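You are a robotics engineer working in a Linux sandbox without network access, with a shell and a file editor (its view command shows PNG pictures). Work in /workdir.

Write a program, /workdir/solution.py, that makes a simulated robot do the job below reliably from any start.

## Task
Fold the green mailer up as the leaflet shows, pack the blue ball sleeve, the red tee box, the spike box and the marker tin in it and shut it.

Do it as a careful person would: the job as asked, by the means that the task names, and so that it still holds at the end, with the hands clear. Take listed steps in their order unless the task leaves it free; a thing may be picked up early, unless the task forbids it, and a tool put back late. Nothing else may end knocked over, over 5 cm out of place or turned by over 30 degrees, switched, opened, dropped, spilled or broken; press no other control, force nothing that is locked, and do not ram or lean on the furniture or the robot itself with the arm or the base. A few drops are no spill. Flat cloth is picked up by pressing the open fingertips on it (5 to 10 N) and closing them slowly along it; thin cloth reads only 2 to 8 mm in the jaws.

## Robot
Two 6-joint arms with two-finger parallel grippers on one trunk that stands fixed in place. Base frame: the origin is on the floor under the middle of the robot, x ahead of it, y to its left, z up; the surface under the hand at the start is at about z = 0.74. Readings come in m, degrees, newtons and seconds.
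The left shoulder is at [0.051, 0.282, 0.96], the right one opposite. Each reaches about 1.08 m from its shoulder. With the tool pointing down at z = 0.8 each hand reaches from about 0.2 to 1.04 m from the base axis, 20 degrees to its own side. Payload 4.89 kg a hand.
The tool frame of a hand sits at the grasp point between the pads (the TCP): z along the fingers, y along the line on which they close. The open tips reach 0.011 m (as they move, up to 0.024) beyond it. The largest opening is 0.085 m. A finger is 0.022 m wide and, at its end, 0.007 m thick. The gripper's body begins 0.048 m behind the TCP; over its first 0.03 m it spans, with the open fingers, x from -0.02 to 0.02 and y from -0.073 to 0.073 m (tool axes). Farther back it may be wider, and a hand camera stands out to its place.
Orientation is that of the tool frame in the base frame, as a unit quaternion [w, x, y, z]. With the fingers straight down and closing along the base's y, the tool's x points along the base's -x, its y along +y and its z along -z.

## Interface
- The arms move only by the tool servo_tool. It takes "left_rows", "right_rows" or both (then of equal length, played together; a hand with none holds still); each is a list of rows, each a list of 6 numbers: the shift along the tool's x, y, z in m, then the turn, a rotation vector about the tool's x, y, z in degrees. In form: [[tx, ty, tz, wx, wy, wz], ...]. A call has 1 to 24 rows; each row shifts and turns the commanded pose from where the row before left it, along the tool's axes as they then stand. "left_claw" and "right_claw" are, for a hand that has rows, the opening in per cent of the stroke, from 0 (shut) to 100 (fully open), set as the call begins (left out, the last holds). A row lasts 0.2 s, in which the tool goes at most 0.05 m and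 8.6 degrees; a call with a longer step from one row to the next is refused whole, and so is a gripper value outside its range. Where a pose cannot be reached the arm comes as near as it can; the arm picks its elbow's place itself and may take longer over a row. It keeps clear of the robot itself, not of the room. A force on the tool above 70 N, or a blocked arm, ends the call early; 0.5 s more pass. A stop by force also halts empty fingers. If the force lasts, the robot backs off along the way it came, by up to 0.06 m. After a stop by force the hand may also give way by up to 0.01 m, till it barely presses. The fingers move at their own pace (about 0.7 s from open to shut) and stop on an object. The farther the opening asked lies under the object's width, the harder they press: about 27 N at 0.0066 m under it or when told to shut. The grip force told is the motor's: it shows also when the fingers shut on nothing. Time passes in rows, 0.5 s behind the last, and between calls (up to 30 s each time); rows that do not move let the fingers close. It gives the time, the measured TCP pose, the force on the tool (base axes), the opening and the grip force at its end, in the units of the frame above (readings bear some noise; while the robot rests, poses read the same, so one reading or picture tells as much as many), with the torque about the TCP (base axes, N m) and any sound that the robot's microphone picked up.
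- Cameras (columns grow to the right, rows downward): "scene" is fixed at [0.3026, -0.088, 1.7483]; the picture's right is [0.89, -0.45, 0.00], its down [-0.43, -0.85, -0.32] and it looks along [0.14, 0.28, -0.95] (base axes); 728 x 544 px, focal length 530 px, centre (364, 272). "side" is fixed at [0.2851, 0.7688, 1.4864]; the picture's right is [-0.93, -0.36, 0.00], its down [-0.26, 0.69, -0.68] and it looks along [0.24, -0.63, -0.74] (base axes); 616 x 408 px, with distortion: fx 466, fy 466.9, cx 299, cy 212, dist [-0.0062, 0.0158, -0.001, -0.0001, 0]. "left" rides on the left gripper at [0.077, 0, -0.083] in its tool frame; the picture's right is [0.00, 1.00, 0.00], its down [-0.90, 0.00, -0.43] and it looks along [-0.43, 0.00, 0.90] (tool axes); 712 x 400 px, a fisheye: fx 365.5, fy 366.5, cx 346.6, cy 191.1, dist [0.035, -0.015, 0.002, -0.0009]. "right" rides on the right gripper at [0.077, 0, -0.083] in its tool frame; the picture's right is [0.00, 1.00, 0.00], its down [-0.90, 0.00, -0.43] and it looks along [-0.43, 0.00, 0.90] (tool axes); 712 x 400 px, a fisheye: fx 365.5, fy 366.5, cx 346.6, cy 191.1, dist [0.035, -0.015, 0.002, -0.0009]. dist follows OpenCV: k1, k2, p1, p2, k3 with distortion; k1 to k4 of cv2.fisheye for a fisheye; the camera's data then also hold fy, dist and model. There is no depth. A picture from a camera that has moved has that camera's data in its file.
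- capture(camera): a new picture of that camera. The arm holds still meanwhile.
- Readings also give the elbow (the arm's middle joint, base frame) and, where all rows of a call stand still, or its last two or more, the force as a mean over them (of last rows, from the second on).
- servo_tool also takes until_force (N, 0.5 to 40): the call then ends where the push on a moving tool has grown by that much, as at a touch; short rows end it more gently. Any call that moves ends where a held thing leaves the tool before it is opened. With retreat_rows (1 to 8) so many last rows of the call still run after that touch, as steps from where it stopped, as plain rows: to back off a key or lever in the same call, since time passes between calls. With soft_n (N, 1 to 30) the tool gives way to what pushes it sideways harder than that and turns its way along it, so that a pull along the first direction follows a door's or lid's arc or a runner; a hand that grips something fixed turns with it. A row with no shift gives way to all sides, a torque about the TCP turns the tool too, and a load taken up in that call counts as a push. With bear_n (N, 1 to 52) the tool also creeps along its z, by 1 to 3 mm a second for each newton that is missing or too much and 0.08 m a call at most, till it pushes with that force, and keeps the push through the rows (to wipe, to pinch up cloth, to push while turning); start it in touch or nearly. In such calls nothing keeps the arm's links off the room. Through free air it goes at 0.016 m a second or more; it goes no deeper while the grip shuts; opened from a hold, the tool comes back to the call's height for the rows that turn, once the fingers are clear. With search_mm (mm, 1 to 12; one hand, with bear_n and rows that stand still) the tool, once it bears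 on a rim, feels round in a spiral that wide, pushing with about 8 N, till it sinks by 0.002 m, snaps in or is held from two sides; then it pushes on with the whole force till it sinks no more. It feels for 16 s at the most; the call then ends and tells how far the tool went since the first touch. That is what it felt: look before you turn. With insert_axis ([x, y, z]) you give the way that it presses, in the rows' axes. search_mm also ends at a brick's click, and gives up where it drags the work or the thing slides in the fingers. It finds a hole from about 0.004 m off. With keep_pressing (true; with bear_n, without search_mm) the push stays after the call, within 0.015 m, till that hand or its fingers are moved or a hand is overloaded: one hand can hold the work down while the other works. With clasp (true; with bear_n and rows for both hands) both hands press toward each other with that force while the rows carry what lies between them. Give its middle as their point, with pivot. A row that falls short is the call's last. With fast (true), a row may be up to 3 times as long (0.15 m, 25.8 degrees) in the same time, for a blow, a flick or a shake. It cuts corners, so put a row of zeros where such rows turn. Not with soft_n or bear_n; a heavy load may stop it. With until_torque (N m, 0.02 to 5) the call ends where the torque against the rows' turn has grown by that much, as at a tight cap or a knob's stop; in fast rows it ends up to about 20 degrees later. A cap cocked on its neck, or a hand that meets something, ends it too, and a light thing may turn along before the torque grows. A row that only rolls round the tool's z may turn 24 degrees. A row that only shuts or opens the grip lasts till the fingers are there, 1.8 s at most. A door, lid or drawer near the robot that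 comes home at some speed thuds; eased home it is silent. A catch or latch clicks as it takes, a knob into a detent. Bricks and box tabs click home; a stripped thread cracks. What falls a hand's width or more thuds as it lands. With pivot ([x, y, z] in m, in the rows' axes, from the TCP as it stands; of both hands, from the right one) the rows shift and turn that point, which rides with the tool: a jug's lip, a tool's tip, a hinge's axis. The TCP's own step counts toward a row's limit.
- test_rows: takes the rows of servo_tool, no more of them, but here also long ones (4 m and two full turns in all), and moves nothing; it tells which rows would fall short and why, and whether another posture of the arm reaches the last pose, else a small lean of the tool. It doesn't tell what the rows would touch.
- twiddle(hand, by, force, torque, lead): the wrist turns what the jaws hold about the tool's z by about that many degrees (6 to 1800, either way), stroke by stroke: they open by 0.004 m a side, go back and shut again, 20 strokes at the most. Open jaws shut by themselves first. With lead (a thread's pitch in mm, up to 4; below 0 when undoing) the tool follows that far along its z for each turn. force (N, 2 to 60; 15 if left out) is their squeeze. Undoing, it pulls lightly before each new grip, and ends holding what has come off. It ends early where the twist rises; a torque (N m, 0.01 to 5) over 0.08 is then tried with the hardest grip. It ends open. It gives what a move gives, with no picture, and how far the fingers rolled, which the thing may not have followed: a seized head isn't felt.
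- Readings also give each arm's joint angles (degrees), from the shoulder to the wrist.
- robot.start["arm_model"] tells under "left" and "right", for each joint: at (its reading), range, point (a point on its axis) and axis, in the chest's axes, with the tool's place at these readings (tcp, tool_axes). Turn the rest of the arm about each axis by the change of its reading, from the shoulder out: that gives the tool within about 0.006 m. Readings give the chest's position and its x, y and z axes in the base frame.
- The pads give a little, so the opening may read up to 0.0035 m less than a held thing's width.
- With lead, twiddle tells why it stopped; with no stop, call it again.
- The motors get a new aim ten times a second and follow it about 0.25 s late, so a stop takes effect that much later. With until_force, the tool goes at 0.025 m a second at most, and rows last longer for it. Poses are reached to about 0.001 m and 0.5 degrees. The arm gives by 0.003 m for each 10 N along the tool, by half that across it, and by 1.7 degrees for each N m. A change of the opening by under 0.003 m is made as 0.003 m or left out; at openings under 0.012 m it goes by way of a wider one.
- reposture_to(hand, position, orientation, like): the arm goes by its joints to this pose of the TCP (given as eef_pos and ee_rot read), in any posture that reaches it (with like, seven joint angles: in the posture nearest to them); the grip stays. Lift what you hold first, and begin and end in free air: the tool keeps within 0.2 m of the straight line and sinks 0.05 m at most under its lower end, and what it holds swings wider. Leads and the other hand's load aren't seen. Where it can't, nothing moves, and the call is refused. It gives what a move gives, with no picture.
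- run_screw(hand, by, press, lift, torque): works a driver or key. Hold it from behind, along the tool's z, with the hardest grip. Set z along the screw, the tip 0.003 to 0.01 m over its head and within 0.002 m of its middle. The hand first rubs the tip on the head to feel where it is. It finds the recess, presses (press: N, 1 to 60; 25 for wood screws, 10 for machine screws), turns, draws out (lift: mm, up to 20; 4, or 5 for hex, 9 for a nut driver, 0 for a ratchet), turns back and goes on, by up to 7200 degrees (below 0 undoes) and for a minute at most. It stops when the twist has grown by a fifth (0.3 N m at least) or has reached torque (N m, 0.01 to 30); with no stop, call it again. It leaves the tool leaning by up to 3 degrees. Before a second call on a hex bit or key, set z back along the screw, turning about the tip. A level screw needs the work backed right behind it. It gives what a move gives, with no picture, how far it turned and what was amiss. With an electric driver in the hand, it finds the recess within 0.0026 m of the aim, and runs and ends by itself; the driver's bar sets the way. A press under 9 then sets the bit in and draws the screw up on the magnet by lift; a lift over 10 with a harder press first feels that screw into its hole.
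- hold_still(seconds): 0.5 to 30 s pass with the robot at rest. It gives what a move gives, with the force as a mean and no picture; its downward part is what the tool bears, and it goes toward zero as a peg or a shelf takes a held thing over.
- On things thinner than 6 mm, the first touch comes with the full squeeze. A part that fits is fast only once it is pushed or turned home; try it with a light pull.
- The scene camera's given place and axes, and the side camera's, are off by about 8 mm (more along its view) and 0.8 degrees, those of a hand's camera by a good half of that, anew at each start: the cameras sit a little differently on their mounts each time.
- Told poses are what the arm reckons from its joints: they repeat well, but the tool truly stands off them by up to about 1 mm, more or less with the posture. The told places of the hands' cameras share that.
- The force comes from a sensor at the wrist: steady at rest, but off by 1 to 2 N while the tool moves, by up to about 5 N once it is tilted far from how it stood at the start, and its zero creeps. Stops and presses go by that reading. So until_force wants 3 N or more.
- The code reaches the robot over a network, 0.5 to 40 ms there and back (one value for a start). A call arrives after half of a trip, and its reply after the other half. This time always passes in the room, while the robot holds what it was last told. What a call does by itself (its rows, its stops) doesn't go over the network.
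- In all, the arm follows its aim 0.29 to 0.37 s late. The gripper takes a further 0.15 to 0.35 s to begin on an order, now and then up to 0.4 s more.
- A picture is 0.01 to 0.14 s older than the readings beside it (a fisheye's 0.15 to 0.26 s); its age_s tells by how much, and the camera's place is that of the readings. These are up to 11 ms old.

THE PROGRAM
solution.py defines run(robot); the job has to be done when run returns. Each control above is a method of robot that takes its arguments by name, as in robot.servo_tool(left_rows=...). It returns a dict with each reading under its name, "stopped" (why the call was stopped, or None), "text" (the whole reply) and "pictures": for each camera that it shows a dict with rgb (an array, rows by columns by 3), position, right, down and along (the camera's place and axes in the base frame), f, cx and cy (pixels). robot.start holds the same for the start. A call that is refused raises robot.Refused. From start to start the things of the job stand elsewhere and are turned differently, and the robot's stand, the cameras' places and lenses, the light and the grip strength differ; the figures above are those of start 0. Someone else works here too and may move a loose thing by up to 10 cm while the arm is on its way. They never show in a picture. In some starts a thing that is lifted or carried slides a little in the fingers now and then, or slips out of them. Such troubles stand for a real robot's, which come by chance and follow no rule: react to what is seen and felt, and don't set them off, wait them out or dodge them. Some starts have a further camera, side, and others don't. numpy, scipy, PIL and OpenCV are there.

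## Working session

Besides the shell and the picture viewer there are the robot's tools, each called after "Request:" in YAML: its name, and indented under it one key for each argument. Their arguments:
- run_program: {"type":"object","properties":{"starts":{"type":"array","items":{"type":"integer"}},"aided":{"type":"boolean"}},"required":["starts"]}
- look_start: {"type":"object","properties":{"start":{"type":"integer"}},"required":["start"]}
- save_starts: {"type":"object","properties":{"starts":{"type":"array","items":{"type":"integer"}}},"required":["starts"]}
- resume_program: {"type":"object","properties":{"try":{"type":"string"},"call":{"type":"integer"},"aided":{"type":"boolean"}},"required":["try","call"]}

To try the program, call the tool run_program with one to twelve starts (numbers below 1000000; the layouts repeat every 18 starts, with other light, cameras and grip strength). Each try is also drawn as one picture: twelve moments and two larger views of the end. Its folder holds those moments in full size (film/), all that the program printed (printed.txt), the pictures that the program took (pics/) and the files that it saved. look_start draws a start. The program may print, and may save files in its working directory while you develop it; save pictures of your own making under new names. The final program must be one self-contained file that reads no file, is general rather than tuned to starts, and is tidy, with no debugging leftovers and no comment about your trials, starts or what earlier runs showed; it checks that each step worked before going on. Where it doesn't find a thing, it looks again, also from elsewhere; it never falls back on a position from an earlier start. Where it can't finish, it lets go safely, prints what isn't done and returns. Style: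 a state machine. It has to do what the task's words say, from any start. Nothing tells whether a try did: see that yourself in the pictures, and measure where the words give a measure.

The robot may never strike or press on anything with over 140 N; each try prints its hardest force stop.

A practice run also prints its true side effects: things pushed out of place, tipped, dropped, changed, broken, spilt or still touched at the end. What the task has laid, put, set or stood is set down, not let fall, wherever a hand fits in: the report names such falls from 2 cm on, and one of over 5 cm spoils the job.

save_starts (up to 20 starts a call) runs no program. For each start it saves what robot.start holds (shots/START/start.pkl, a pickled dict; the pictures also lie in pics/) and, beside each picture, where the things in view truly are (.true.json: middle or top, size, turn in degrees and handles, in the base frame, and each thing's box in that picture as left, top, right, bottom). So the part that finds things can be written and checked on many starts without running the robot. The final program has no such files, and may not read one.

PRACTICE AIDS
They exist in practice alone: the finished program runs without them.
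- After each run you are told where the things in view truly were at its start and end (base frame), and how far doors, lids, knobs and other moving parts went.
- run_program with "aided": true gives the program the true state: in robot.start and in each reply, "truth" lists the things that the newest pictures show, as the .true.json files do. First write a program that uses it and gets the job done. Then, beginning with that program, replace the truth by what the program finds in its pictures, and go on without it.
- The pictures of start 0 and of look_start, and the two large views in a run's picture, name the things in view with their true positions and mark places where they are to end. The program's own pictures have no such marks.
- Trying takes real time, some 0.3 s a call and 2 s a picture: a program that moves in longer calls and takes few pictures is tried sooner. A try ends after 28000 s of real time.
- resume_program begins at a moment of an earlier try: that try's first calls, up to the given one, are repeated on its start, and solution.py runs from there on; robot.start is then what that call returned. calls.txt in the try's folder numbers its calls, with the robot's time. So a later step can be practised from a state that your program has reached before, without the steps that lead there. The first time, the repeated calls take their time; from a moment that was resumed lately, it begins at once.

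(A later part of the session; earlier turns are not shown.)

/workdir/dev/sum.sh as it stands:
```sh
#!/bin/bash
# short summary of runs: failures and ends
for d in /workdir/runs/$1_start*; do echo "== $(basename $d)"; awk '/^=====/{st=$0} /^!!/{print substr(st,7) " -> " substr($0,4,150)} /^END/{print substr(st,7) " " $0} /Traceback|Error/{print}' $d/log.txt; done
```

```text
truly, at the end (base frame, m): green mailer middle [0.392, 0.108, 0.741], turned -105.0 degrees; blue ball sleeve middle [0.423, 0.101, 0.766], turned -105.0 degrees; green mailer inside top [0.396, 0.107, 0.743], turned -105.0 degrees; red tee box middle [0.378, 0.147, 0.78], turned -105.0 degrees; spike box middle [0.382, 0.157, 0.756], turned 77.0 degrees; marker tin middle [0.368, 0.087, 0.753], turned 129.0 degrees; green mailer right wall top middle [0.367, 0.013, 0.809], turned to 89.9 degrees (shut 90.0, open 0.0); green mailer left wall top middle [0.418, 0.202, 0.808], turned to 92.3 degrees (shut 90.0, open 0.0); green mailer right outer wall middle [0.366, 0.01, 0.775], turned to 89.6 degrees (shut 90.0, open 0.0); green mailer left outer wall middle [0.418, 0.205, 0.775], turned to 89.6 degrees (shut 90.0, open 0.0); green mailer right front ear middle [0.337, 0.022, 0.774], turned to 89.5 degrees (shut 90.0, open 0.0); green mailer right lid wing middle [0.371, 0.022, 0.781], turned to 91.8 degrees (shut 90.0, open 0.0); green mailer left lid wing middle [0.417, 0.193, 0.781], turned to 92.5 degrees (shut 90.0, open 0.0); green mailer left front ear middle [0.387, 0.21, 0.774], turned to 89.5 degrees (shut 90.0, open 0.0); green mailer right inner wall middle [0.368, 0.017, 0.776], turned to 89.5 degrees (shut 90.0, open 0.0); green mailer left inner wall middle [0.417, 0.199, 0.775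], turned to 87.1 degrees (shut 90.0, open 0.0)
truly, parts that move: green mailer lid turns from 90 (shut) to 0 (open) degrees: -0 at the start, -48.2 to 91.4 on the way, 91.4 at the end; green mailer back wall turns from 90 (shut) to 0 (open) degrees: -0 at the start, -0 to 148.7 on the way, 91 at the end; green mailer left lid wing turns from 90 (shut) to 0 (open) degrees: 0 at the start, 0 to 156 on the way, 92.5 at the end; green mailer left back ear turns from 90 (shut) to 0 (open) degrees: 0 at the start, -13.6 to 152.3 on the way, 89.5 at the end; green mailer tuck flap turns from 90 (shut) to 0 (open) degrees: -0 at the start, -38.3 to 114.6 on the way, 88.2 at the end; green mailer right lid wing turns from 90 (shut) to 0 (open) degrees: 0 at the start, -0.1 to 154.6 on the way, 91.8 at the end; green mailer right back ear turns from 90 (shut) to 0 (open) degrees: 0 at the start, -29.9 to 153.1 on the way, 89.5 at the end; green mailer left outer wall turns from 90 (shut) to 0 (open) degrees: -0 at the start, -0.5 to 90 on the way, 89.6 at the end
The mailer is folded, packed and shut.

start 127: the program ran to its end; ended at 807 s after 523 calls; force stops 0; side effects: none; picture: runs/069_start127/film.png
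truly, at the start (base frame, m): green mailer middle [0.414, 0.267, 0.741], turned -76.0 degrees; blue ball sleeve middle [0.357, -0.177, 0.772], turned 96.0 degrees; green mailer inside top [0.418, 0.268, 0.743], turned -76.0 degrees; red tee box middle [0.434, -0.168, 0.76], turned 96.0 degrees; spike box middle [0.516, -0.205, 0.762], turned 96.0 degrees; marker tin middle [0.506, -0.114, 0.759], turned 96.0 degrees; mailer leaflet middle [0.864, 0.252, 0.873], turned -87.0 degrees; green mailer tuck flap middle [0.669, 0.331, 0.741], turned to -0.0 degrees (shut 90.0, open 0.0); green mailer right lid wing middle [0.615, 0.199, 0.741], turned to 0.0 degrees (shut 90.0, open 0.0); green mailer lid middle [0.587, 0.31, 0.741], turned to -0.0 degrees (shut 90.0, open 0.0); green mailer back wall middle [0.501, 0.289, 0.741], turned to -0.0 degrees (shut 90.0, open 0.0); green mailer right back ear middle [0.53, 0.17, 0.741], turned to 0.0 degrees (shut 90.0, open 0.0); green mailer left lid wing middle [0.559, 0.421, 0.741], turned to 0.0 degrees (shut 90.0, open 0.0); green mailer left back ear middle [0.47, 0.407, 0.741], turned to 0.0 degrees (shut 90.0, open 0.0); green mailer right outer wall middle [0.447, 0.136, 0.741], turned to -0.0 degrees (shut 90.0, open 0.0); green mailer right wall top middle [0.456, 0.101, 0.741], turned to 0.0 degrees (shut 90.0, open 0.0)
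truly, at the end (base frame, m): green mailer middle [0.47, 0.227, 0.741], turned -106.0 degrees; blue ball sleeve middle [0.499, 0.218, 0.766], turned 74.0 degrees; green mailer inside top [0.473, 0.226, 0.743], turned -106.0 degrees; red tee box middle [0.459, 0.267, 0.78], turned 74.0 degrees; spike box middle [0.462, 0.275, 0.756], turned 76.0 degrees; marker tin middle [0.442, 0.206, 0.753], turned 97.0 degrees; green mailer left wall top middle [0.496, 0.321, 0.809], turned to 90.3 degrees (shut 90.0, open 0.0); green mailer right wall top middle [0.443, 0.133, 0.809], turned to 87.5 degrees (shut 90.0, open 0.0); green mailer left outer wall middle [0.497, 0.324, 0.775], turned to 89.6 degrees (shut 90.0, open 0.0); green mailer right outer wall middle [0.442, 0.13, 0.775], turned to 89.6 degrees (shut 90.0, open 0.0); green mailer left lid wing middle [0.495, 0.311, 0.781], turned to 92.9 degrees (shut 90.0, open 0.0); green mailer right lid wing middle [0.447, 0.141, 0.781], turned to 92.1 degrees (shut 90.0, open 0.0); green mailer left front ear middle [0.465, 0.329, 0.774], turned to 89.5 degrees (shut 90.0, open 0.0); green mailer right front ear middle [0.413, 0.141, 0.774], turned to 89.5 degrees (shut 90.0, open 0.0); green mailer left inner wall middle [0.495, 0.317, 0.776], turned to 89.1 degrees (shut 90.0, open 0.0); green mailer right inner wall middle [0.444, 0.136, 0.776], turned to 91.9 degrees (shut 90.0, open 0.0)
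truly, parts that move: green mailer tuck flap turns from 90 (shut) to 0 (open) degrees: -0 at the start, -38.7 to 119.5 on the way, 88.2 at the end; green mailer right lid wing turns from 90 (shut) to 0 (open) degrees: 0 at the start, -0.7 to 155.4 on the way, 92.1 at the end; green mailer lid turns from 90 (shut) to 0 (open) degrees: -0 at the start, -47.3 to 91.4 on the way, 91.4 at the end; green mailer back wall turns from 90 (shut) to 0 (open) degrees: -0 at the start, -0 to 149.3 on the way, 91 at the end; green mailer right back ear turns from 90 (shut) to 0 (open) degrees: 0 at the start, -32.2 to 154.6 on the way, 89.5 at the end; green mailer left lid wing turns from 90 (shut) to 0 (open) degrees: 0 at the start, 0 to 156.5 on the way, 92.9 at the end; green mailer left back ear turns from 90 (shut) to 0 (open) degrees: 0 at the start, -14.8 to 153.5 on the way, 89.5 at the end; green mailer right outer wall turns from 90 (shut) to 0 (open) degrees: -0 at the start, -0 to 90.4 on the way, 89.6 at the end
tee box: the grip slipped
The mailer is folded, packed and shut.

start 130: the program ran to its end; ended at 861 s after 553 calls; force stops 1, the hardest at 70 N; side effects: none; picture: runs/069_start130/film.png
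truly, at the start (base frame, m): green mailer middle [0.429, 0.252, 0.741], turned -90.0 degrees; blue ball sleeve middle [0.549, -0.045, 0.772], turned -19.0 degrees; green mailer inside top [0.433, 0.252, 0.743], turned -90.0 degrees; red tee box middle [0.524, -0.119, 0.76], turned -19.0 degrees; spike box middle [0.457, -0.178, 0.762], turned -19.0 degrees; marker tin middle [0.543, -0.207, 0.759], turned -19.0 degrees; prize goods board middle [0.524, -0.119, 0.744], turned -19.0 degrees; mailer leaflet middle [0.863, 0.317, 0.873], turned -69.0 degrees; green mailer left lid wing middle [0.607, 0.367, 0.741], turned to 0.0 degrees (shut 90.0, open 0.0); green mailer tuck flap middle [0.692, 0.253, 0.741], turned to -0.0 degrees (shut 90.0, open 0.0); green mailer lid middle [0.608, 0.253, 0.741], turned to -0.0 degrees (shut 90.0, open 0.0); green mailer right inner wall middle [0.43, 0.044, 0.741], turned to 0.0 degrees (shut 90.0, open 0.0); green mailer left back ear middle [0.517, 0.375, 0.741], turned to 0.0 degrees (shut 90.0, open 0.0); green mailer right wall top middle [0.43, 0.081, 0.741], turned to 0.0 degrees (shut 90.0, open 0.0); green mailer back wall middle [0.519, 0.252, 0.741], turned to -0.0 degrees (shut 90.0, open 0.0); green mailer right back ear middle [0.518, 0.13, 0.741], turned to 0.0 degrees (shut 90.0, open 0.0)
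truly, at the end (base frame, m): green mailer middle [0.482, 0.322, 0.741], turned -94.0 degrees; blue ball sleeve middle [0.513, 0.323, 0.766], turned 86.0 degrees; green mailer inside top [0.485, 0.322, 0.743], turned -94.0 degrees; red tee box middle [0.463, 0.36, 0.78], turned 86.0 degrees; spike box middle [0.465, 0.368, 0.756], turned -94.0 degrees; marker tin middle [0.461, 0.297, 0.753], turned -20.0 degrees; green mailer right wall top middle [0.474, 0.224, 0.809], turned to 88.6 degrees (shut 90.0, open 0.0); green mailer left wall top middle [0.489, 0.419, 0.809], turned to 89.0 degrees (shut 90.0, open 0.0); green mailer right outer wall middle [0.474, 0.221, 0.775], turned to 89.6 degrees (shut 90.0, open 0.0); green mailer left outer wall middle [0.489, 0.423, 0.775], turned to 89.6 degrees (shut 90.0, open 0.0); green mailer left lid wing middle [0.49, 0.411, 0.781], turned to 90.8 degrees (shut 90.0, open 0.0); green mailer right front ear middle [0.442, 0.227, 0.774], turned to 89.5 degrees (shut 90.0, open 0.0); green mailer right lid wing middle [0.476, 0.234, 0.781], turned to 93.7 degrees (shut 90.0, open 0.0); green mailer left front ear middle [0.457, 0.422, 0.774], turned to 89.5 degrees (shut 90.0, open 0.0); green mailer right inner wall middle [0.474, 0.228, 0.776], turned to 90.8 degrees (shut 90.0, open 0.0); green mailer left inner wall middle [0.489, 0.416, 0.776], turned to 90.4 degrees (shut 90.0, open 0.0)
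truly, parts that move: green mailer left lid wing turns from 90 (shut) to 0 (open) degrees: 0 at the start, 0 to 153.1 on the way, 90.8 at the end; green mailer tuck flap turns from 90 (shut) to 0 (open) degrees: -0 at the start, -37.9 to 119.4 on the way, 88.3 at the end; green mailer lid turns from 90 (shut) to 0 (open) degrees: -0 at the start, -48.5 to 91.4 on the way, 91.4 at the end; green mailer right inner wall turns from 90 (shut) to 0 (open) degrees: 0 at the start, -0.2 to 109.6 on the way, 90.8 at the end; green mailer left back ear turns from 90 (shut) to 0 (open) degrees: 0 at the start, -13.6 to 152.1 on the way, 89.5 at the end; green mailer right wall top turns from 90 (shut) to 0 (open) degrees: 0 at the start, -0.5 to 97.6 on the way, 88.6 at the end; green mailer back wall turns from 90 (shut) to 0 (open) degrees: -0 at the start, -0 to 148.7 on the way, 91.1 at the end; green mailer right back ear turns from 90 (shut) to 0 (open) degrees: 0 at the start, -29.8 to 155.3 on the way, 89.5 at the end
crease the back: the mailer has been moved
raise the front wall: stopped in row 6 (right hand): the force on the tool passed its limit at 70 N (the readings are from after the stop); the commanded pose is now the measured one
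The mailer is folded, packed and shut.

start 135: the program ran to its end; ended at 947 s after 596 calls; force stops 0; side effects: none; picture: runs/069_start135/film.png
truly, at the start (base frame, m): green mailer middle [0.772, 0.101, 0.741], turned -166.0 degrees; blue ball sleeve middle [0.442, -0.01, 0.772], turned 36.0 degrees; green mailer inside top [0.773, 0.097, 0.743], turned -166.0 degrees; red tee box middle [0.488, -0.073, 0.76], turned 36.0 degrees; spike box middle [0.498, -0.161, 0.762], turned 36.0 degrees; marker tin middle [0.571, -0.107, 0.759], turned 36.0 degrees; green mailer right front ear middle [0.631, 0.156, 0.741], turned to -0.0 degrees (shut 90.0, open 0.0); green mailer right inner wall middle [0.571, 0.049, 0.741], turned to 0.0 degrees (shut 90.0, open 0.0); green mailer right wall top middle [0.606, 0.058, 0.741], turned to 0.0 degrees (shut 90.0, open 0.0); green mailer right outer wall middle [0.641, 0.067, 0.741], turned to -0.0 degrees (shut 90.0, open 0.0); green mailer front wall middle [0.749, 0.188, 0.741], turned to 0.0 degrees (shut 90.0, open 0.0); green mailer right back ear middle [0.675, -0.016, 0.741], turned to 0.0 degrees (shut 90.0, open 0.0); prize goods board middle [0.488, -0.073, 0.744], turned 36.0 degrees; green mailer right lid wing middle [0.706, -0.101, 0.741], turned to 0.0 degrees (shut 90.0, open 0.0); green mailer back wall middle [0.794, 0.013, 0.741], turned to -0.0 degrees (shut 90.0, open 0.0); green mailer left front ear middle [0.868, 0.217, 0.741], turned to -0.0 degrees (shut 90.0, open 0.0)
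truly, at the end (base frame, m): green mailer middle [0.692, 0.067, 0.741], turned -90.0 degrees; blue ball sleeve middle [0.723, 0.068, 0.766], turned 90.0 degrees; green mailer inside top [0.696, 0.067, 0.743], turned -90.0 degrees; red tee box middle [0.671, 0.102, 0.78], turned 90.0 degrees; spike box middle [0.666, 0.113, 0.756], turned -89.0 degrees; marker tin middle [0.67, 0.043, 0.753], turned 39.0 degrees; green mailer right wall top middle [0.692, -0.03, 0.809], turned to 89.0 degrees (shut 90.0, open 0.0); green mailer left wall top middle [0.691, 0.165, 0.809], turned to 88.6 degrees (shut 90.0, open 0.0); green mailer right outer wall middle [0.692, -0.034, 0.775], turned to 89.6 degrees (shut 90.0, open 0.0); green mailer left outer wall middle [0.691, 0.168, 0.775], turned to 89.6 degrees (shut 90.0, open 0.0); green mailer right front ear middle [0.66, -0.03, 0.774], turned to 89.5 degrees (shut 90.0, open 0.0); green mailer right lid wing middle [0.693, -0.021, 0.781], turned to 92.1 degrees (shut 90.0, open 0.0); green mailer left lid wing middle [0.693, 0.156, 0.781], turned to 91.8 degrees (shut 90.0, open 0.0); green mailer right inner wall middle [0.692, -0.026, 0.776], turned to 90.4 degrees (shut 90.0, open 0.0); green mailer left front ear middle [0.659, 0.165, 0.774], turned to 89.5 degrees (shut 90.0, open 0.0); green mailer left inner wall middle [0.691, 0.161, 0.776], turned to 90.8 degrees (shut 90.0, open 0.0)
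truly, parts that move: green mailer right front ear turns from 90 (shut) to 0 (open) degrees: -0 at the start, -26.5 to 163 on the way, 89.5 at the end; green mailer right inner wall turns from 90 (shut) to 0 (open) degrees: 0 at the start, -0.1 to 110.7 on the way, 90.4 at the end; green mailer right wall top turns from 90 (shut) to 0 (open) degrees: 0 at the start, -0.6 to 98.1 on the way, 89 at the end; green mailer right outer wall turns from 90 (shut) to 0 (open) degrees: -0 at the start, -0 to 90.4 on the way, 89.6 at the end; green mailer front wall turns from 90 (shut) to 0 (open) degrees: 0 at the start, 0 to 147.5 on the way, 89.3 at the end; green mailer right back ear turns from 90 (shut) to 0 (open) degrees: 0 at the start, -31.2 to 155 on the way, 89.5 at the end; green mailer right lid wing turns from 90 (shut) to 0 (open) degrees: 0 at the start, -1.3 to 155.5 on the way, 92.1 at the end; green mailer back wall turns from 90 (shut) to 0 (open) degrees: -0 at the start, -0 to 149 on the way, 91 at the end
raise the back wall: a pose is out of reach
while recovering: the mailer has been moved
fold the right wing: a pose is out of reach
The mailer is folded, packed and shut.

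start 141: the program ran to its end; ended at 753 s after 479 calls; force stops 0; side effects: none; picture: runs/069_start141/film.png
truly, at the start (base frame, m): green mailer middle [0.433, 0.178, 0.741], turned -137.0 degrees; blue ball sleeve middle [0.485, -0.169, 0.772], turned -98.0 degrees; green mailer inside top [0.435, 0.175, 0.743], turned -137.0 degrees; red tee box middle [0.408, -0.158, 0.76], turned -98.0 degrees; spike box middle [0.338, -0.102, 0.762], turned -98.0 degrees; marker tin middle [0.325, -0.192, 0.759], turned -98.0 degrees; green mailer left wall top middle [0.558, 0.295, 0.741], turned to 0.0 degrees (shut 90.0, open 0.0); green mailer left inner wall middle [0.584, 0.32, 0.741], turned to 0.0 degrees (shut 90.0, open 0.0); green mailer left outer wall middle [0.531, 0.27, 0.741], turned to -0.0 degrees (shut 90.0, open 0.0); green mailer left back ear middle [0.583, 0.197, 0.741], turned to 0.0 degrees (shut 90.0, open 0.0); green mailer left front ear middle [0.461, 0.326, 0.741], turned to -0.0 degrees (shut 90.0, open 0.0); green mailer left lid wing middle [0.638, 0.126, 0.741], turned to 0.0 degrees (shut 90.0, open 0.0); green mailer back wall middle [0.494, 0.112, 0.741], turned to -0.0 degrees (shut 90.0, open 0.0); mailer leaflet middle [0.863, 0.232, 0.873], turned -95.0 degrees; green mailer front wall middle [0.371, 0.243, 0.741], turned to 0.0 degrees (shut 90.0, open 0.0); green mailer lid middle [0.555, 0.048, 0.741], turned to -0.0 degrees (shut 90.0, open 0.0)
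truly, at the end (base frame, m): green mailer middle [0.471, 0.242, 0.741], turned -105.0 degrees; blue ball sleeve middle [0.5, 0.234, 0.766], turned -105.0 degrees; green mailer inside top [0.474, 0.241, 0.743], turned -105.0 degrees; red tee box middle [0.462, 0.282, 0.78], turned -106.0 degrees; spike box middle [0.464, 0.291, 0.756], turned -104.0 degrees; marker tin middle [0.444, 0.224, 0.753], turned -98.0 degrees; green mailer right wall top middle [0.446, 0.148, 0.808], turned to 90.8 degrees (shut 90.0, open 0.0); green mailer left wall top middle [0.495, 0.337, 0.808], turned to 90.7 degrees (shut 90.0, open 0.0); green mailer right outer wall middle [0.445, 0.145, 0.775], turned to 89.6 degrees (shut 90.0, open 0.0); green mailer left outer wall middle [0.496, 0.34, 0.775], turned to 89.6 degrees (shut 90.0, open 0.0); green mailer left lid wing middle [0.495, 0.328, 0.781], turned to 90.7 degrees (shut 90.0, open 0.0); green mailer left front ear middle [0.465, 0.345, 0.774], turned to 89.5 degrees (shut 90.0, open 0.0); green mailer right lid wing middle [0.45, 0.157, 0.781], turned to 93.8 degrees (shut 90.0, open 0.0); green mailer right front ear middle [0.415, 0.156, 0.774], turned to 89.5 degrees (shut 90.0, open 0.0); green mailer right inner wall middle [0.447, 0.152, 0.775], turned to 88.6 degrees (shut 90.0, open 0.0); green mailer left inner wall middle [0.494, 0.333, 0.775], turned to 88.7 degrees (shut 90.0, open 0.0)
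truly, parts that move: green mailer left wall top turns from 90 (shut) to 0 (open) degrees: 0 at the start, -0.5 to 92.2 on the way, 90.7 at the end; green mailer left inner wall turns from 90 (shut) to 0 (open) degrees: 0 at the start, -0.1 to 110.8 on the way, 88.7 at the end; green mailer left outer wall turns from 90 (shut) to 0 (open) degrees: -0 at the start, -0.5 to 90 on the way, 89.6 at the end; green mailer left back ear turns from 90 (shut) to 0 (open) degrees: 0 at the start, -14.6 to 154.7 on the way, 89.5 at the end; green mailer left front ear turns from 90 (shut) to 0 (open) degrees: -0 at the start, -35.1 to 159.2 on the way, 89.5 at the end; green mailer left lid wing turns from 90 (shut) to 0 (open) degrees: 0 at the start, 0 to 153.7 on the way, 90.7 at the end; green mailer back wall turns from 90 (shut) to 0 (open) degrees: -0 at the start, -0 to 149.2 on the way, 91.1 at the end; green mailer front wall turns from 90 (shut) to 0 (open) degrees: 0 at the start, 0 to 150 on the way, 89.3 at the end
The mailer is folded, packed and shut.

start 143: the program ran to its end; ended at 775 s after 504 calls; force stops 0; side effects: none; picture: runs/069_start143/film.png
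truly, at the start (base frame, m): green mailer middle [0.514, 0.324, 0.741], turned -105.0 degrees; blue ball sleeve middle [0.526, -0.095, 0.772], turned -111.0 degrees; green mailer inside top [0.518, 0.323, 0.743], turned -105.0 degrees; red tee box middle [0.453, -0.067, 0.76], turned -111.0 degrees; spike box middle [0.398, 0.003, 0.762], turned -111.0 degrees; marker tin middle [0.365, -0.082, 0.759], turned -111.0 degrees; green mailer left lid wing middle [0.716, 0.389, 0.741], turned to 0.0 degrees (shut 90.0, open 0.0); green mailer left back ear middle [0.631, 0.42, 0.741], turned to 0.0 degrees (shut 90.0, open 0.0); prize goods board middle [0.453, -0.067, 0.744], turned -111.0 degrees; green mailer lid middle [0.687, 0.278, 0.741], turned to -0.0 degrees (shut 90.0, open 0.0); green mailer back wall middle [0.601, 0.301, 0.741], turned to -0.0 degrees (shut 90.0, open 0.0); green mailer left outer wall middle [0.548, 0.454, 0.741], turned to -0.0 degrees (shut 90.0, open 0.0); green mailer left wall top middle [0.558, 0.49, 0.741], turned to 0.0 degrees (shut 90.0, open 0.0); green mailer left inner wall middle [0.567, 0.525, 0.741], turned to 0.0 degrees (shut 90.0, open 0.0); green mailer tuck flap middle [0.769, 0.257, 0.741], turned to -0.0 degrees (shut 90.0, open 0.0); mailer leaflet middle [0.935, 0.277, 0.873], turned -90.0 degrees
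truly, at the end (base frame, m): green mailer middle [0.53, 0.322, 0.741], turned -93.0 degrees; blue ball sleeve middle [0.561, 0.322, 0.766], turned -93.0 degrees; green mailer inside top [0.534, 0.322, 0.743], turned -93.0 degrees; red tee box middle [0.511, 0.361, 0.78], turned -93.0 degrees; spike box middle [0.51, 0.369, 0.756], turned -92.0 degrees; marker tin middle [0.509, 0.299, 0.753], turned -111.0 degrees; green mailer left wall top middle [0.535, 0.42, 0.809], turned to 89.7 degrees (shut 90.0, open 0.0); green mailer right wall top middle [0.525, 0.225, 0.809], turned to 87.4 degrees (shut 90.0, open 0.0); green mailer left outer wall middle [0.535, 0.423, 0.775], turned to 89.6 degrees (shut 90.0, open 0.0); green mailer right outer wall middle [0.525, 0.221, 0.775], turned to 89.6 degrees (shut 90.0, open 0.0); green mailer left lid wing middle [0.536, 0.41, 0.781], turned to 92.8 degrees (shut 90.0, open 0.0); green mailer left front ear middle [0.503, 0.421, 0.774], turned to 89.5 degrees (shut 90.0, open 0.0); green mailer right front ear middle [0.493, 0.226, 0.774], turned to 89.5 degrees (shut 90.0, open 0.0); green mailer right lid wing middle [0.527, 0.234, 0.781], turned to 93.0 degrees (shut 90.0, open 0.0); green mailer left inner wall middle [0.534, 0.416, 0.776], turned to 89.7 degrees (shut 90.0, open 0.0); green mailer right inner wall middle [0.525, 0.228, 0.776], turned to 92.0 degrees (shut 90.0, open 0.0)
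truly, parts that move: green mailer left lid wing turns from 90 (shut) to 0 (open) degrees: 0 at the start, 0 to 156.3 on the way, 92.8 at the end; green mailer left back ear turns from 90 (shut) to 0 (open) degrees: 0 at the start, -12.3 to 153.4 on the way, 89.5 at the end; green mailer lid turns from 90 (shut) to 0 (open) degrees: -0 at the start, -47.7 to 91.5 on the way, 91.5 at the end; green mailer back wall turns from 90 (shut) to 0 (open) degrees: -0 at the start, -0 to 148 on the way, 90.9 at the end; green mailer left outer wall turns from 90 (shut) to 0 (open) degrees: -0 at the start, -0.6 to 90 on the way, 89.6 at the end; green mailer left wall top turns from 90 (shut) to 0 (open) degrees: 0 at the start, -0.5 to 96.7 on the way, 89.7 at the end; green mailer left inner wall turns from 90 (shut) to 0 (open) degrees: 0 at the start, 0 to 110.5 on the way, 89.7 at the end; green mailer tuck flap turns from 90 (shut) to 0 (open) degrees: -0 at the start, -38.1 to 118.4 on the way, 88.1 at the end
The mailer is folded, packed and shut.

start 146: the program ran to its end; ended at 804 s after 519 calls; force stops 1, the hardest at 70 N; side effects: none; picture: runs/069_start146/film.png
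truly, at the start (base frame, m): green mailer middle [0.414, 0.205, 0.741], turned -100.0 degrees; blue ball sleeve middle [0.503, -0.124, 0.772], turned -77.0 degrees; green mailer inside top [0.418, 0.205, 0.743], turned -100.0 degrees; red tee box middle [0.427, -0.142, 0.76], turned -77.0 degrees; spike box middle [0.342, -0.116, 0.762], turned -77.0 degrees; marker tin middle [0.363, -0.204, 0.759], turned -77.0 degrees; mailer leaflet middle [0.836, 0.23, 0.873], turned -76.0 degrees; green mailer left lid wing middle [0.61, 0.287, 0.741], turned to 0.0 degrees (shut 90.0, open 0.0); green mailer tuck flap middle [0.673, 0.159, 0.741], turned to -0.0 degrees (shut 90.0, open 0.0); green mailer lid middle [0.59, 0.174, 0.741], turned to -0.0 degrees (shut 90.0, open 0.0); green mailer left back ear middle [0.523, 0.311, 0.741], turned to 0.0 degrees (shut 90.0, open 0.0); green mailer back wall middle [0.503, 0.19, 0.741], turned to -0.0 degrees (shut 90.0, open 0.0); green mailer right lid wing middle [0.57, 0.062, 0.741], turned to 0.0 degrees (shut 90.0, open 0.0); green mailer left outer wall middle [0.438, 0.338, 0.741], turned to -0.0 degrees (shut 90.0, open 0.0); green mailer right back ear middle [0.48, 0.069, 0.741], turned to 0.0 degrees (shut 90.0, open 0.0); green mailer left wall top middle [0.444, 0.374, 0.741], turned to 0.0 degrees (shut 90.0, open 0.0)
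truly, at the end (base frame, m): green mailer middle [0.477, 0.272, 0.741], turned -98.0 degrees; blue ball sleeve middle [0.508, 0.268, 0.766], turned -98.0 degrees; green mailer inside top [0.481, 0.271, 0.743], turned -98.0 degrees; red tee box middle [0.462, 0.311, 0.78], turned -98.0 degrees; spike box middle [0.463, 0.32, 0.756], turned -97.0 degrees; marker tin middle [0.455, 0.248, 0.753], turned -76.0 degrees; green mailer left wall top middle [0.491, 0.368, 0.808], turned to 92.9 degrees (shut 90.0, open 0.0); green mailer right wall top middle [0.464, 0.175, 0.809], turned to 88.3 degrees (shut 90.0, open 0.0); green mailer left outer wall middle [0.491, 0.372, 0.775], turned to 89.6 degrees (shut 90.0, open 0.0); green mailer right outer wall middle [0.463, 0.172, 0.775], turned to 89.6 degrees (shut 90.0, open 0.0); green mailer right front ear middle [0.432, 0.179, 0.774], turned to 89.5 degrees (shut 90.0, open 0.0); green mailer left lid wing middle [0.491, 0.359, 0.781], turned to 92.8 degrees (shut 90.0, open 0.0); green mailer left front ear middle [0.459, 0.373, 0.774], turned to 89.5 degrees (shut 90.0, open 0.0); green mailer right lid wing middle [0.466, 0.184, 0.781], turned to 92.4 degrees (shut 90.0, open 0.0); green mailer right inner wall middle [0.464, 0.179, 0.776], turned to 91.1 degrees (shut 90.0, open 0.0); green mailer left inner wall middle [0.49, 0.365, 0.775], turned to 86.5 degrees (shut 90.0, open 0.0)
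truly, parts that move: green mailer left lid wing turns from 90 (shut) to 0 (open) degrees: 0 at the start, 0 to 156.4 on the way, 92.8 at the end; green mailer tuck flap turns from 90 (shut) to 0 (open) degrees: -0 at the start, -38.6 to 117.9 on the way, 88.2 at the end; green mailer lid turns from 90 (shut) to 0 (open) degrees: -0 at the start, -47 to 91.4 on the way, 91.4 at the end; green mailer left back ear turns from 90 (shut) to 0 (open) degrees: 0 at the start, -16.1 to 154.3 on the way, 89.5 at the end; green mailer back wall turns from 90 (shut) to 0 (open) degrees: -0 at the start, -0 to 150.1 on the way, 91 at the end; green mailer right lid wing turns from 90 (shut) to 0 (open) degrees: 0 at the start, 0 to 155.7 on the way, 92.4 at the end; green mailer left outer wall turns from 90 (shut) to 0 (open) degrees: -0 at the start, -0 to 90 on the way, 89.6 at the end; green mailer right back ear turns from 90 (shut) to 0 (open) degrees: 0 at the start, -35.3 to 155.7 on the way, 89.5 at the end
raise the front wall: stopped in row 6 (right hand): the force on the tool passed its limit at 70 N (the readings are from after the stop); the commanded pose is now the measured one
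The mailer is folded, packed and shut.

start 147: the program ran to its end; ended at 919 s after 595 calls; force stops 4, the hardest at 70 N; side effects: none; picture: runs/069_start147/film.png
truly, at the start (base frame, m): green mailer middle [0.351, 0.211, 0.741], turned -108.0 degrees; blue ball sleeve middle [0.539, -0.109, 0.772], turned -82.0 degrees; green mailer inside top [0.355, 0.209, 0.743], turned -108.0 degrees; red tee box middle [0.462, -0.119, 0.76], turned -82.0 degrees; spike box middle [0.38, -0.085, 0.762], turned -82.0 degrees; marker tin middle [0.392, -0.175, 0.759], turned -82.0 degrees; green mailer left lid wing middle [0.556, 0.263, 0.741], turned to 0.0 degrees (shut 90.0, open 0.0); green mailer left back ear middle [0.473, 0.299, 0.741], turned to 0.0 degrees (shut 90.0, open 0.0); green mailer left wall top middle [0.405, 0.373, 0.741], turned to 0.0 degrees (shut 90.0, open 0.0); green mailer left outer wall middle [0.393, 0.338, 0.741], turned to -0.0 degrees (shut 90.0, open 0.0); green mailer left inner wall middle [0.416, 0.408, 0.741], turned to 0.0 degrees (shut 90.0, open 0.0); green mailer lid middle [0.52, 0.155, 0.741], turned to -0.0 degrees (shut 90.0, open 0.0); green mailer back wall middle [0.436, 0.182, 0.741], turned to -0.0 degrees (shut 90.0, open 0.0); green mailer tuck flap middle [0.601, 0.128, 0.741], turned to -0.0 degrees (shut 90.0, open 0.0); green mailer left front ear middle [0.305, 0.355, 0.741], turned to -0.0 degrees (shut 90.0, open 0.0); green mailer right lid wing middle [0.484, 0.046, 0.741], turned to 0.0 degrees (shut 90.0, open 0.0)
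truly, at the end (base frame, m): green mailer middle [0.539, 0.29, 0.741], turned -99.0 degrees; blue ball sleeve middle [0.569, 0.283, 0.766], turned -99.0 degrees; green mailer inside top [0.543, 0.289, 0.743], turned -99.0 degrees; red tee box middle [0.525, 0.326, 0.78], turned -98.0 degrees; spike box middle [0.525, 0.336, 0.756], turned -96.0 degrees; marker tin middle [0.513, 0.267, 0.753], turned -82.0 degrees; green mailer left wall top middle [0.554, 0.386, 0.809], turned to 89.7 degrees (shut 90.0, open 0.0); green mailer right wall top middle [0.525, 0.193, 0.809], turned to 87.9 degrees (shut 90.0, open 0.0); green mailer left outer wall middle [0.554, 0.39, 0.775], turned to 89.6 degrees (shut 90.0, open 0.0); green mailer right outer wall middle [0.524, 0.19, 0.775], turned to 89.6 degrees (shut 90.0, open 0.0); green mailer left lid wing middle [0.554, 0.377, 0.781], turned to 93.0 degrees (shut 90.0, open 0.0); green mailer left front ear middle [0.522, 0.391, 0.774], turned to 89.5 degrees (shut 90.0, open 0.0); green mailer right lid wing middle [0.527, 0.201, 0.781], turned to 91.0 degrees (shut 90.0, open 0.0); green mailer right front ear middle [0.493, 0.198, 0.774], turned to 89.5 degrees (shut 90.0, open 0.0); green mailer left inner wall middle [0.553, 0.382, 0.776], turned to 89.7 degrees (shut 90.0, open 0.0); green mailer right inner wall middle [0.525, 0.197, 0.776], turned to 91.4 degrees (shut 90.0, open 0.0)
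truly, parts that move: green mailer left lid wing turns from 90 (shut) to 0 (open) degrees: 0 at the start, 0 to 156.8 on the way, 93 at the end; green mailer left back ear turns from 90 (shut) to 0 (open) degrees: 0 at the start, -13.7 to 152.7 on the way, 89.5 at the end; green mailer left wall top turns from 90 (shut) to 0 (open) degrees: 0 at the start, -0.5 to 97.8 on the way, 89.7 at the end; green mailer left outer wall turns from 90 (shut) to 0 (open) degrees: -0 at the start, -0.2 to 89.9 on the way, 89.6 at the end; green mailer left inner wall turns from 90 (shut) to 0 (open) degrees: 0 at the start, -0.2 to 107.8 on the way, 89.7 at the end; green mailer lid turns from 90 (shut) to 0 (open) degrees: -0 at the start, -48 to 91.4 on the way, 91.3 at the end; green mailer back wall turns from 90 (shut) to 0 (open) degrees: -0 at the start, -0 to 148.8 on the way, 91.1 at the end; green mailer tuck flap turns from 90 (shut) to 0 (open) degrees: -0 at the start, -38.4 to 119.3 on the way, 88.3 at the end
raise the front wall: stopped in row 6 (right hand): the force on the tool passed its limit at 70 N (the readings are from after the stop); the commanded pose is now the measured one
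raise the front wall: stopped in row 6 (right hand): the force on the tool passed its limit at 70 N (the readings are from after the stop); the commanded pose is now the measured one
raise the front wall: stopped in row 13 (left hand): the force on the tool passed its limit at 70 N (the readings are from after the stop); the commanded pose is now the measured one
while recovering: the mailer has been moved
raise the front wall: stopped in row 6 (right hand): the force on the tool passed its limit at 70 N (the readings are from after the stop); the commanded pose is now the measured one
fold the left wing: the mailer is not to be seen
The mailer is folded, packed and shut.

start 149: the program ran to its end; ended at 744 s after 491 calls; force stops 0; side effects: none; picture: runs/069_start149/film.png
truly, at the start (base frame, m): green mailer middle [0.448, 0.218, 0.741], turned -102.0 degrees; blue ball sleeve middle [0.356, -0.271, 0.772], turned 88.0 degrees; green mailer inside top [0.452, 0.217, 0.743], turned -102.0 degrees; red tee box middle [0.434, -0.274, 0.76], turned 88.0 degrees; spike box middle [0.509, -0.322, 0.762], turned 88.0 degrees; marker tin middle [0.513, -0.231, 0.759], turned 88.0 degrees; prize goods board middle [0.434, -0.274, 0.744], turned 88.0 degrees; green mailer back wall middle [0.537, 0.2, 0.741], turned to -0.0 degrees (shut 90.0, open 0.0); green mailer right back ear middle [0.511, 0.08, 0.741], turned to 0.0 degrees (shut 90.0, open 0.0); green mailer lid middle [0.623, 0.182, 0.741], turned to -0.0 degrees (shut 90.0, open 0.0); green mailer right lid wing middle [0.6, 0.07, 0.741], turned to 0.0 degrees (shut 90.0, open 0.0); green mailer right outer wall middle [0.421, 0.086, 0.741], turned to -0.0 degrees (shut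 90.0, open 0.0); green mailer right wall top middle [0.414, 0.05, 0.741], turned to 0.0 degrees (shut 90.0, open 0.0); green mailer tuck flap middle [0.706, 0.165, 0.741], turned to -0.0 degrees (shut 90.0, open 0.0); green mailer left back ear middle [0.56, 0.32, 0.741], turned to 0.0 degrees (shut 90.0, open 0.0); green mailer left lid wing middle [0.646, 0.294, 0.741], turned to 0.0 degrees (shut 90.0, open 0.0)
truly, at the end (base frame, m): green mailer middle [0.462, 0.223, 0.741], turned -103.0 degrees; blue ball sleeve middle [0.493, 0.217, 0.766], turned 77.0 degrees; green mailer inside top [0.466, 0.222, 0.743], turned -103.0 degrees; red tee box middle [0.448, 0.264, 0.78], turned 76.0 degrees; spike box middle [0.455, 0.273, 0.756], turned 77.0 degrees; marker tin middle [0.438, 0.204, 0.753], turned 88.0 degrees; green mailer right wall top middle [0.439, 0.128, 0.809], turned to 89.1 degrees (shut 90.0, open 0.0); green mailer left wall top middle [0.485, 0.318, 0.808], turned to 92.0 degrees (shut 90.0, open 0.0); green mailer right outer wall middle [0.439, 0.125, 0.775], turned to 89.6 degrees (shut 90.0, open 0.0); green mailer left outer wall middle [0.485, 0.321, 0.775], turned to 89.6 degrees (shut 90.0, open 0.0); green mailer right front ear middle [0.409, 0.135, 0.774], turned to 89.5 degrees (shut 90.0, open 0.0); green mailer left lid wing middle [0.484, 0.309, 0.781], turned to 92.2 degrees (shut 90.0, open 0.0); green mailer right lid wing middle [0.443, 0.137, 0.781], turned to 93.3 degrees (shut 90.0, open 0.0); green mailer left front ear middle [0.454, 0.325, 0.774], turned to 89.5 degrees (shut 90.0, open 0.0); green mailer right inner wall middle [0.44, 0.132, 0.776], turned to 90.3 degrees (shut 90.0, open 0.0); green mailer left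 inner wall middle [0.484, 0.314, 0.775], turned to 87.4 degrees (shut 90.0, open 0.0)
truly, parts that move: green mailer back wall turns from 90 (shut) to 0 (open) degrees: -0 at the start, -0 to 148.6 on the way, 91 at the end; green mailer right back ear turns from 90 (shut) to 0 (open) degrees: 0 at the start, -29.2 to 154.1 on the way, 89.5 at the end; green mailer lid turns from 90 (shut) to 0 (open) degrees: -0 at the start, -48.7 to 91.4 on the way, 91.4 at the end; green mailer right lid wing turns from 90 (shut) to 0 (open) degrees: 0 at the start, 0 to 157.3 on the way, 93.3 at the end; green mailer right outer wall turns from 90 (shut) to 0 (open) degrees: -0 at the start, -0 to 90.4 on the way, 89.6 at the end; green mailer right wall top turns from 90 (shut) to 0 (open) degrees: 0 at the start, -0.6 to 98.1 on the way, 89.1 at the end; green mailer tuck flap turns from 90 (shut) to 0 (open) degrees: -0 at the start, -38.3 to 110 on the way, 88.2 at the end; green mailer left back ear turns from 90 (shut) to 0 (open) degrees: 0 at the start, -13.3 to 153.5 on the way, 89.5 at the end
ball sleeve: the grip slipped
The mailer is folded, packed and shut.

start 150: the program ran to its end; ended at 792 s after 505 calls; force stops 0; side effects: none; picture: runs/069_start150/film.png
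truly, at the start (base frame, m): green mailer middle [0.471, 0.28, 0.741], turned -88.0 degrees; blue ball sleeve middle [0.587, -0.055, 0.772], turned -59.0 degrees; green mailer inside top [0.475, 0.281, 0.743], turned -88.0 degrees; red tee box middle [0.52, -0.095, 0.76], turned -59.0 degrees; spike box middle [0.431, -0.096, 0.762], turned -59.0 degrees; marker tin middle [0.478, -0.174, 0.759], turned -59.0 degrees; green mailer left lid wing middle [0.645, 0.402, 0.741], turned to 0.0 degrees (shut 90.0, open 0.0); green mailer left back ear middle [0.555, 0.406, 0.741], turned to 0.0 degrees (shut 90.0, open 0.0); green mailer back wall middle [0.561, 0.284, 0.741], turned to -0.0 degrees (shut 90.0, open 0.0); green mailer lid middle [0.649, 0.288, 0.741], turned to -0.0 degrees (shut 90.0, open 0.0); green mailer left outer wall middle [0.466, 0.415, 0.741], turned to -0.0 degrees (shut 90.0, open 0.0); green mailer tuck flap middle [0.734, 0.291, 0.741], turned to -0.0 degrees (shut 90.0, open 0.0); green mailer left wall top middle [0.464, 0.452, 0.741], turned to 0.0 degrees (shut 90.0, open 0.0); green mailer left inner wall middle [0.463, 0.488, 0.741], turned to 0.0 degrees (shut 90.0, open 0.0); green mailer right lid wing middle [0.654, 0.173, 0.741], turned to 0.0 degrees (shut 90.0, open 0.0); prize goods board middle [0.52, -0.095, 0.744], turned -59.0 degrees
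truly, at the end (base frame, m): green mailer middle [0.51, 0.328, 0.741], turned -86.0 degrees; blue ball sleeve middle [0.541, 0.33, 0.766], turned -86.0 degrees; green mailer inside top [0.514, 0.328, 0.743], turned -86.0 degrees; red tee box middle [0.488, 0.361, 0.78], turned -86.0 degrees; spike box middle [0.487, 0.372, 0.756], turned -85.0 degrees; marker tin middle [0.491, 0.301, 0.753], turned -59.0 degrees; green mailer left wall top middle [0.503, 0.425, 0.808], turned to 92.7 degrees (shut 90.0, open 0.0); green mailer right wall top middle [0.516, 0.23, 0.809], turned to 86.9 degrees (shut 90.0, open 0.0); green mailer left outer wall middle [0.503, 0.429, 0.775], turned to 89.6 degrees (shut 90.0, open 0.0); green mailer right outer wall middle [0.516, 0.227, 0.775], turned to 89.6 degrees (shut 90.0, open 0.0); green mailer left lid wing middle [0.505, 0.416, 0.781], turned to 93.2 degrees (shut 90.0, open 0.0); green mailer left front ear middle [0.472, 0.423, 0.774], turned to 89.5 degrees (shut 90.0, open 0.0); green mailer right front ear middle [0.484, 0.228, 0.774], turned to 89.5 degrees (shut 90.0, open 0.0); green mailer right lid wing middle [0.516, 0.24, 0.781], turned to 92.5 degrees (shut 90.0, open 0.0); green mailer left inner wall middle [0.504, 0.422, 0.775], turned to 86.7 degrees (shut 90.0, open 0.0); green mailer right inner wall middle [0.515, 0.234, 0.776], turned to 92.5 degrees (shut 90.0, open 0.0)
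truly, parts that move: green mailer left lid wing turns from 90 (shut) to 0 (open) degrees: 0 at the start, 0 to 156.9 on the way, 93.2 at the end; green mailer left back ear turns from 90 (shut) to 0 (open) degrees: 0 at the start, -12.5 to 153 on the way, 89.5 at the end; green mailer back wall turns from 90 (shut) to 0 (open) degrees: -0 at the start, -0 to 148.1 on the way, 91.1 at the end; green mailer lid turns from 90 (shut) to 0 (open) degrees: -0 at the start, -46.7 to 91.3 on the way, 91.3 at the end; green mailer left outer wall turns from 90 (shut) to 0 (open) degrees: -0 at the start, -0.5 to 90.3 on the way, 89.6 at the end; green mailer tuck flap turns from 90 (shut) to 0 (open) degrees: -0 at the start, -37.9 to 120.7 on the way, 88.3 at the end; green mailer left wall top turns from 90 (shut) to 0 (open) degrees: 0 at the start, -0.5 to 94.7 on the way, 92.7 at the end; green mailer left inner wall turns from 90 (shut) to 0 (open) degrees: 0 at the start, -0.1 to 110 on the way, 86.7 at the end
ball sleeve: the grip slipped
The mailer is folded, packed and shut.
```

```bash
cd /workdir; dev/sum.sh 069
```

```text
== 069_start116
raise the front wall #76 t100 -> raise the front wall: stopped in row 1 (right hand): the force on the tool passed its limit at 70 N (the readings are from after the stop); the comman
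raise the front wall #93 t126 -> raise the front wall: stopped in row 5 (right hand): the force on the tool passed its limit at 70 N (the readings are from after the stop); the comman
seat the lid #532 t851 -> The mailer is folded, packed and shut.
seat the lid #532 t851 END t866
== 069_start118
raise the front wall #75 t94 -> raise the front wall: stopped in row 6 (right hand): the force on the tool passed its limit at 70 N (the readings are from after the stop); the comman
raise the front wall #91 t117 -> raise the front wall: stopped in row 6 (right hand): the force on the tool passed its limit at 70 N (the readings are from after the stop); the comman
raise the front wall #112 t150 -> raise the front wall: the fingers closed to 0.0 mm in place of 3
RECOVER raise the front wall -> while recovering: the mailer has been moved
raise the front wall #127 t172 -> raise the front wall: stopped in row 6 (right hand): the force on the tool passed its limit at 70 N (the readings are from after the stop); the comman
raise the back wall #175 t239 -> raise the back wall: a pose is out of reach
raise the back wall #190 t253 -> raise the back wall: the fingers closed to 0.0 mm in place of 3
RECOVER raise the back wall -> while recovering: the mailer has been moved
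raise the back wall #205 t274 -> raise the back wall: the fingers closed to 0.0 mm in place of 3
RECOVER raise the back wall -> while recovering: the mailer has been moved
seat the lid #615 t936 -> The mailer is folded, packed and shut.
seat the lid #615 t936 END t951
== 069_start120
seat the lid #490 t751 -> The mailer is folded, packed and shut.
seat the lid #490 t751 END t766
== 069_start127
tee box #409 t636 -> tee box: the grip slipped
seat the lid #514 t792 -> The mailer is folded, packed and shut.
seat the lid #514 t792 END t807
== 069_start130
crease the back #15 t13 -> crease the back: the mailer has been moved
raise the front wall #108 t127 -> raise the front wall: stopped in row 6 (right hand): the force on the tool passed its limit at 70 N (the readings are from after the stop); the comman
seat the lid #544 t846 -> The mailer is folded, packed and shut.
seat the lid #544 t846 END t861
== 069_start135
raise the back wall #98 t126 -> raise the back wall: a pose is out of reach
RECOVER raise the back wall -> while recovering: the mailer has been moved
fold the right wing #486 t773 -> fold the right wing: a pose is out of reach
seat the lid #587 t932 -> The mailer is folded, packed and shut.
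seat the lid #587 t932 END t947
== 069_start141
seat the lid #470 t738 -> The mailer is folded, packed and shut.
seat the lid #470 t738 END t753
== 069_start143
seat the lid #495 t761 -> The mailer is folded, packed and shut.
seat the lid #495 t761 END t775
== 069_start146
raise the front wall #72 t91 -> raise the front wall: stopped in row 6 (right hand): the force on the tool passed its limit at 70 N (the readings are from after the stop); the comman
seat the lid #510 t789 -> The mailer is folded, packed and shut.
seat the lid #510 t789 END t804
== 069_start147
raise the front wall #76 t96 -> raise the front wall: stopped in row 6 (right hand): the force on the tool passed its limit at 70 N (the readings are from after the stop); the comman
raise the front wall #92 t119 -> raise the front wall: stopped in row 6 (right hand): the force on the tool passed its limit at 70 N (the readings are from after the stop); the comman
raise the front wall #112 t149 -> raise the front wall: stopped in row 13 (left hand): the force on the tool passed its limit at 70 N (the readings are from after the stop); the comman
RECOVER raise the front wall -> while recovering: the mailer has been moved
raise the front wall #126 t166 -> raise the front wall: stopped in row 6 (right hand): the force on the tool passed its limit at 70 N (the readings are from after the stop); the comman
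fold the left wing #542 t836 -> fold the left wing: the mailer is not to be seen
seat the lid #586 t904 -> The mailer is folded, packed and shut.
seat the lid #586 t904 END t919
== 069_start149
ball sleeve #298 t476 -> ball sleeve: the grip slipped
seat the lid #482 t730 -> The mailer is folded, packed and shut.
seat the lid #482 t730 END t744
== 069_start150
ball sleeve #312 t515 -> ball sleeve: the grip slipped
seat the lid #496 t776 -> The mailer is folded, packed and shut.
seat the lid #496 t776 END t792
```

```bash
cd /workdir; f(){ sed -E 's/stopped in row ([0-9]+)(.{50}).*/STOP\1\2/; s/ t[0-9]+ / /' | cut -c1-200; }; awk '/===== raise the front wall/{p++} p==1' runs/069_start146/log.txt | head -5 | f; grep -B4 "===== raise the front wall" runs/069_start146/log.txt | head -5 | f; for s in 116 118 130 147; do grep -B2 "^!! raise the front wall" runs/069_start$s/log.txt | grep "^#" | f; done; awk '/===== raise the front wall/{p++} p==1' runs/069_start149/log.txt | head -5 | f
```

```text
===== raise the front wall #72 t91
#73 raise_front L(30.7 -60.3 51.4) F(1.2 -3.8 -0.8) w0.0 fr=100 | -1 -0 1 y-0 t0 (r19)
#74 raise_front L(31.8 -26.0 37.5) F(0.2 -0.2 3.1) w0.0 fr=134 | -4 8 1 y-2 t0 STOP6 (right hand): the force on the tool passed its li
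!! raise the front wall: STOP6 (right hand): the force on the tool passed its li
===== RECOVER raise the front wall
#66 release L(25.4 -56.6 41.6) F(-0.1 -0.5 -0.1) w64.0 fr=61 | -2 1 1 y-0 t0 (r19)
#67 leave L(25.7 -78.1 111.2) F(0.1 0.3 0.2) w63.6 fr=50 | -2 1 1 y-0 t0 (r19)
#68 leave L(206.0 -15.7 180.4) F(-1.1 -0.4 1.6) w85.2 | -2 1 1 y-0 t0 (r19)
   LOOK v7 err (0.7 1.2 0.1) seen 0.95
===== raise the front wall #72 t91
#78 raise_front L(31.5 -20.0 30.1) F(0.4 -11.4 16.4) w0.0 fr=147 Lfrea=-25 Rfrea=-25 | -1 4 1 y-2 t0 (r20)
#79 lift_off R(31.0 30.7 9.1) F(0.4 -0.3 2.7) w0.0 | -0 7 1 y-2 t0 (l6) STOP1 (right hand): the force on the tool passed its li
#98 raise_front L(29.7 -51.7 50.9) F(0.2 -1.6 -0.2) w0.0 fr=109 | 1 0 1 y0 t0 (r21)
#99 raise_front L(31.0 -23.6 33.7) F(0.8 0.4 3.5) w0.0 fr=142 Lfrea=-20 Rfrea=-20 | -0 5 1 y-1 t0 (r3) STOP5 (right hand): the force on the tool passed its li
#76 raise_front L(30.7 -60.8 52.5) F(1.6 -3.2 0.2) w0.0 fr=98 | -1 0 1 y-1 t0 (r22)
#77 raise_front L(30.4 -22.1 35.6) F(-0.9 -0.8 5.1) w0.0 fr=136 Lfrea=-4 Rfrea=-4 | -2 11 1 y-3 t0 (r7) STOP6 (right hand): the force on the tool passed its li
#97 raise_front L(29.6 -62.2 51.2) F(-1.0 -0.4 -0.4) w0.0 fr=98 | -0 -1 1 y0 t0 (r22)
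#98 raise_front L(30.3 -24.4 34.2) F(-0.9 -0.2 4.4) w0.0 fr=136 | -2 10 1 y-3 t0 (r5) STOP6 (right hand): the force on the tool passed its li
#115 slide L(24.1 -57.1 37.3) F(-0.2 0.6 0.1) w37.9 fr=67 | 12 88 30 y-3 t29
#116 grip L(24.6 -56.6 36.1) F(-0.3 -0.1 0.3) w0.0 | 12 88 30 y-3 t29
#133 raise_front L(28.6 -60.8 53.3) F(0.1 -1.2 0.4) w0.0 fr=100 | -0 -1 1 y0 t0 (r24)
#134 raise_front L(29.3 -27.3 38.0) F(-0.6 0.1 3.7) w0.0 fr=136 | -2 4 1 y-2 t0 (r9) STOP6 (right hand): the force on the tool passed its li
#109 raise_front L(31.6 -60.2 51.8) F(1.1 -4.2 -0.9) w0.0 fr=97 | -0 2 2 y-1 t0 (r18)
#110 raise_front L(31.2 -25.0 36.4) F(0.3 -0.9 3.5) w0.0 fr=135 Lfrea=-2 Rfrea=-2 | -1 8 1 y-2 t0 (r4) STOP6 (right hand): the force on the tool passed its li
#77 raise_front L(30.8 -60.4 51.7) F(1.1 -3.9 -1.2) w0.0 fr=99 | -1 0 1 y-0 t0 (r21)
#78 raise_front L(31.1 -26.8 38.5) F(-0.1 -1.2 2.5) w0.0 fr=134 Rou=0 | -3 5 1 y-1 t0 STOP6 (right hand): the force on the tool passed its li
#97 raise_front L(29.4 -60.2 52.1) F(0.4 -2.2 -0.6) w0.0 fr=100 | -1 -0 1 y-0 t0 (r20)
#98 raise_front L(30.3 -22.7 35.0) F(0.1 -0.2 1.0) w0.0 fr=134 | -3 14 1 y-2 t0 STOP6 (right hand): the force on the tool passed its li
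#114 leave L(205.3 -15.2 178.6) F(0.9 -0.4 -0.3) w85.1 R(204.8 -14.8 179.0) F(0.0 -0.5 0.2) w85.1 | -1 7 29 y0 t28
#115 slide L(24.6 -57.8 59.8) F(-0.4 -0.2 -0.6) w38.5 fr=66 | 11 81 21 y-8 t20 STOP13 (left hand): the force on the tool passed its lim
#144 raise_front L(29.9 -61.0 52.2) F(-0.0 -1.4 -0.7) w0.0 fr=100 | -2 -1 1 y0 t0 (r22)
#145 raise_front L(31.2 -25.5 37.1) F(-0.4 -1.3 4.2) w0.0 fr=137 Lfrea=-6 Rfrea=-6 | -4 4 1 y-2 t0 (r3) STOP6 (right hand): the force on the tool passed its li
===== raise the front wall #55 t72
#56 raise_front L(31.0 -60.1 51.6) F(2.2 -4.2 -0.7) w0.0 fr=97 | 0 2 1 y-1 t0 (r17)
#57 raise_front L(30.4 -19.9 30.3) F(2.1 -10.8 17.4) w0.0 fr=146 Lfrea=-23 Rfrea=-23 | -0 5 1 y-1 t0 (r15)
#58 lift_off R(39.6 34.9 34.4) F(-2.1 -0.1 -3.4) w0.0 fr=148 Lfrea=-29 Rfrea=-29 | -1 7 1 y-2 t0 (l11)
#59 raise_front R(30.2 32.1 90.2) F(-2.2 0.1 -3.7) w0.0 | -1 7 1 y-2 t0 (l12)
```

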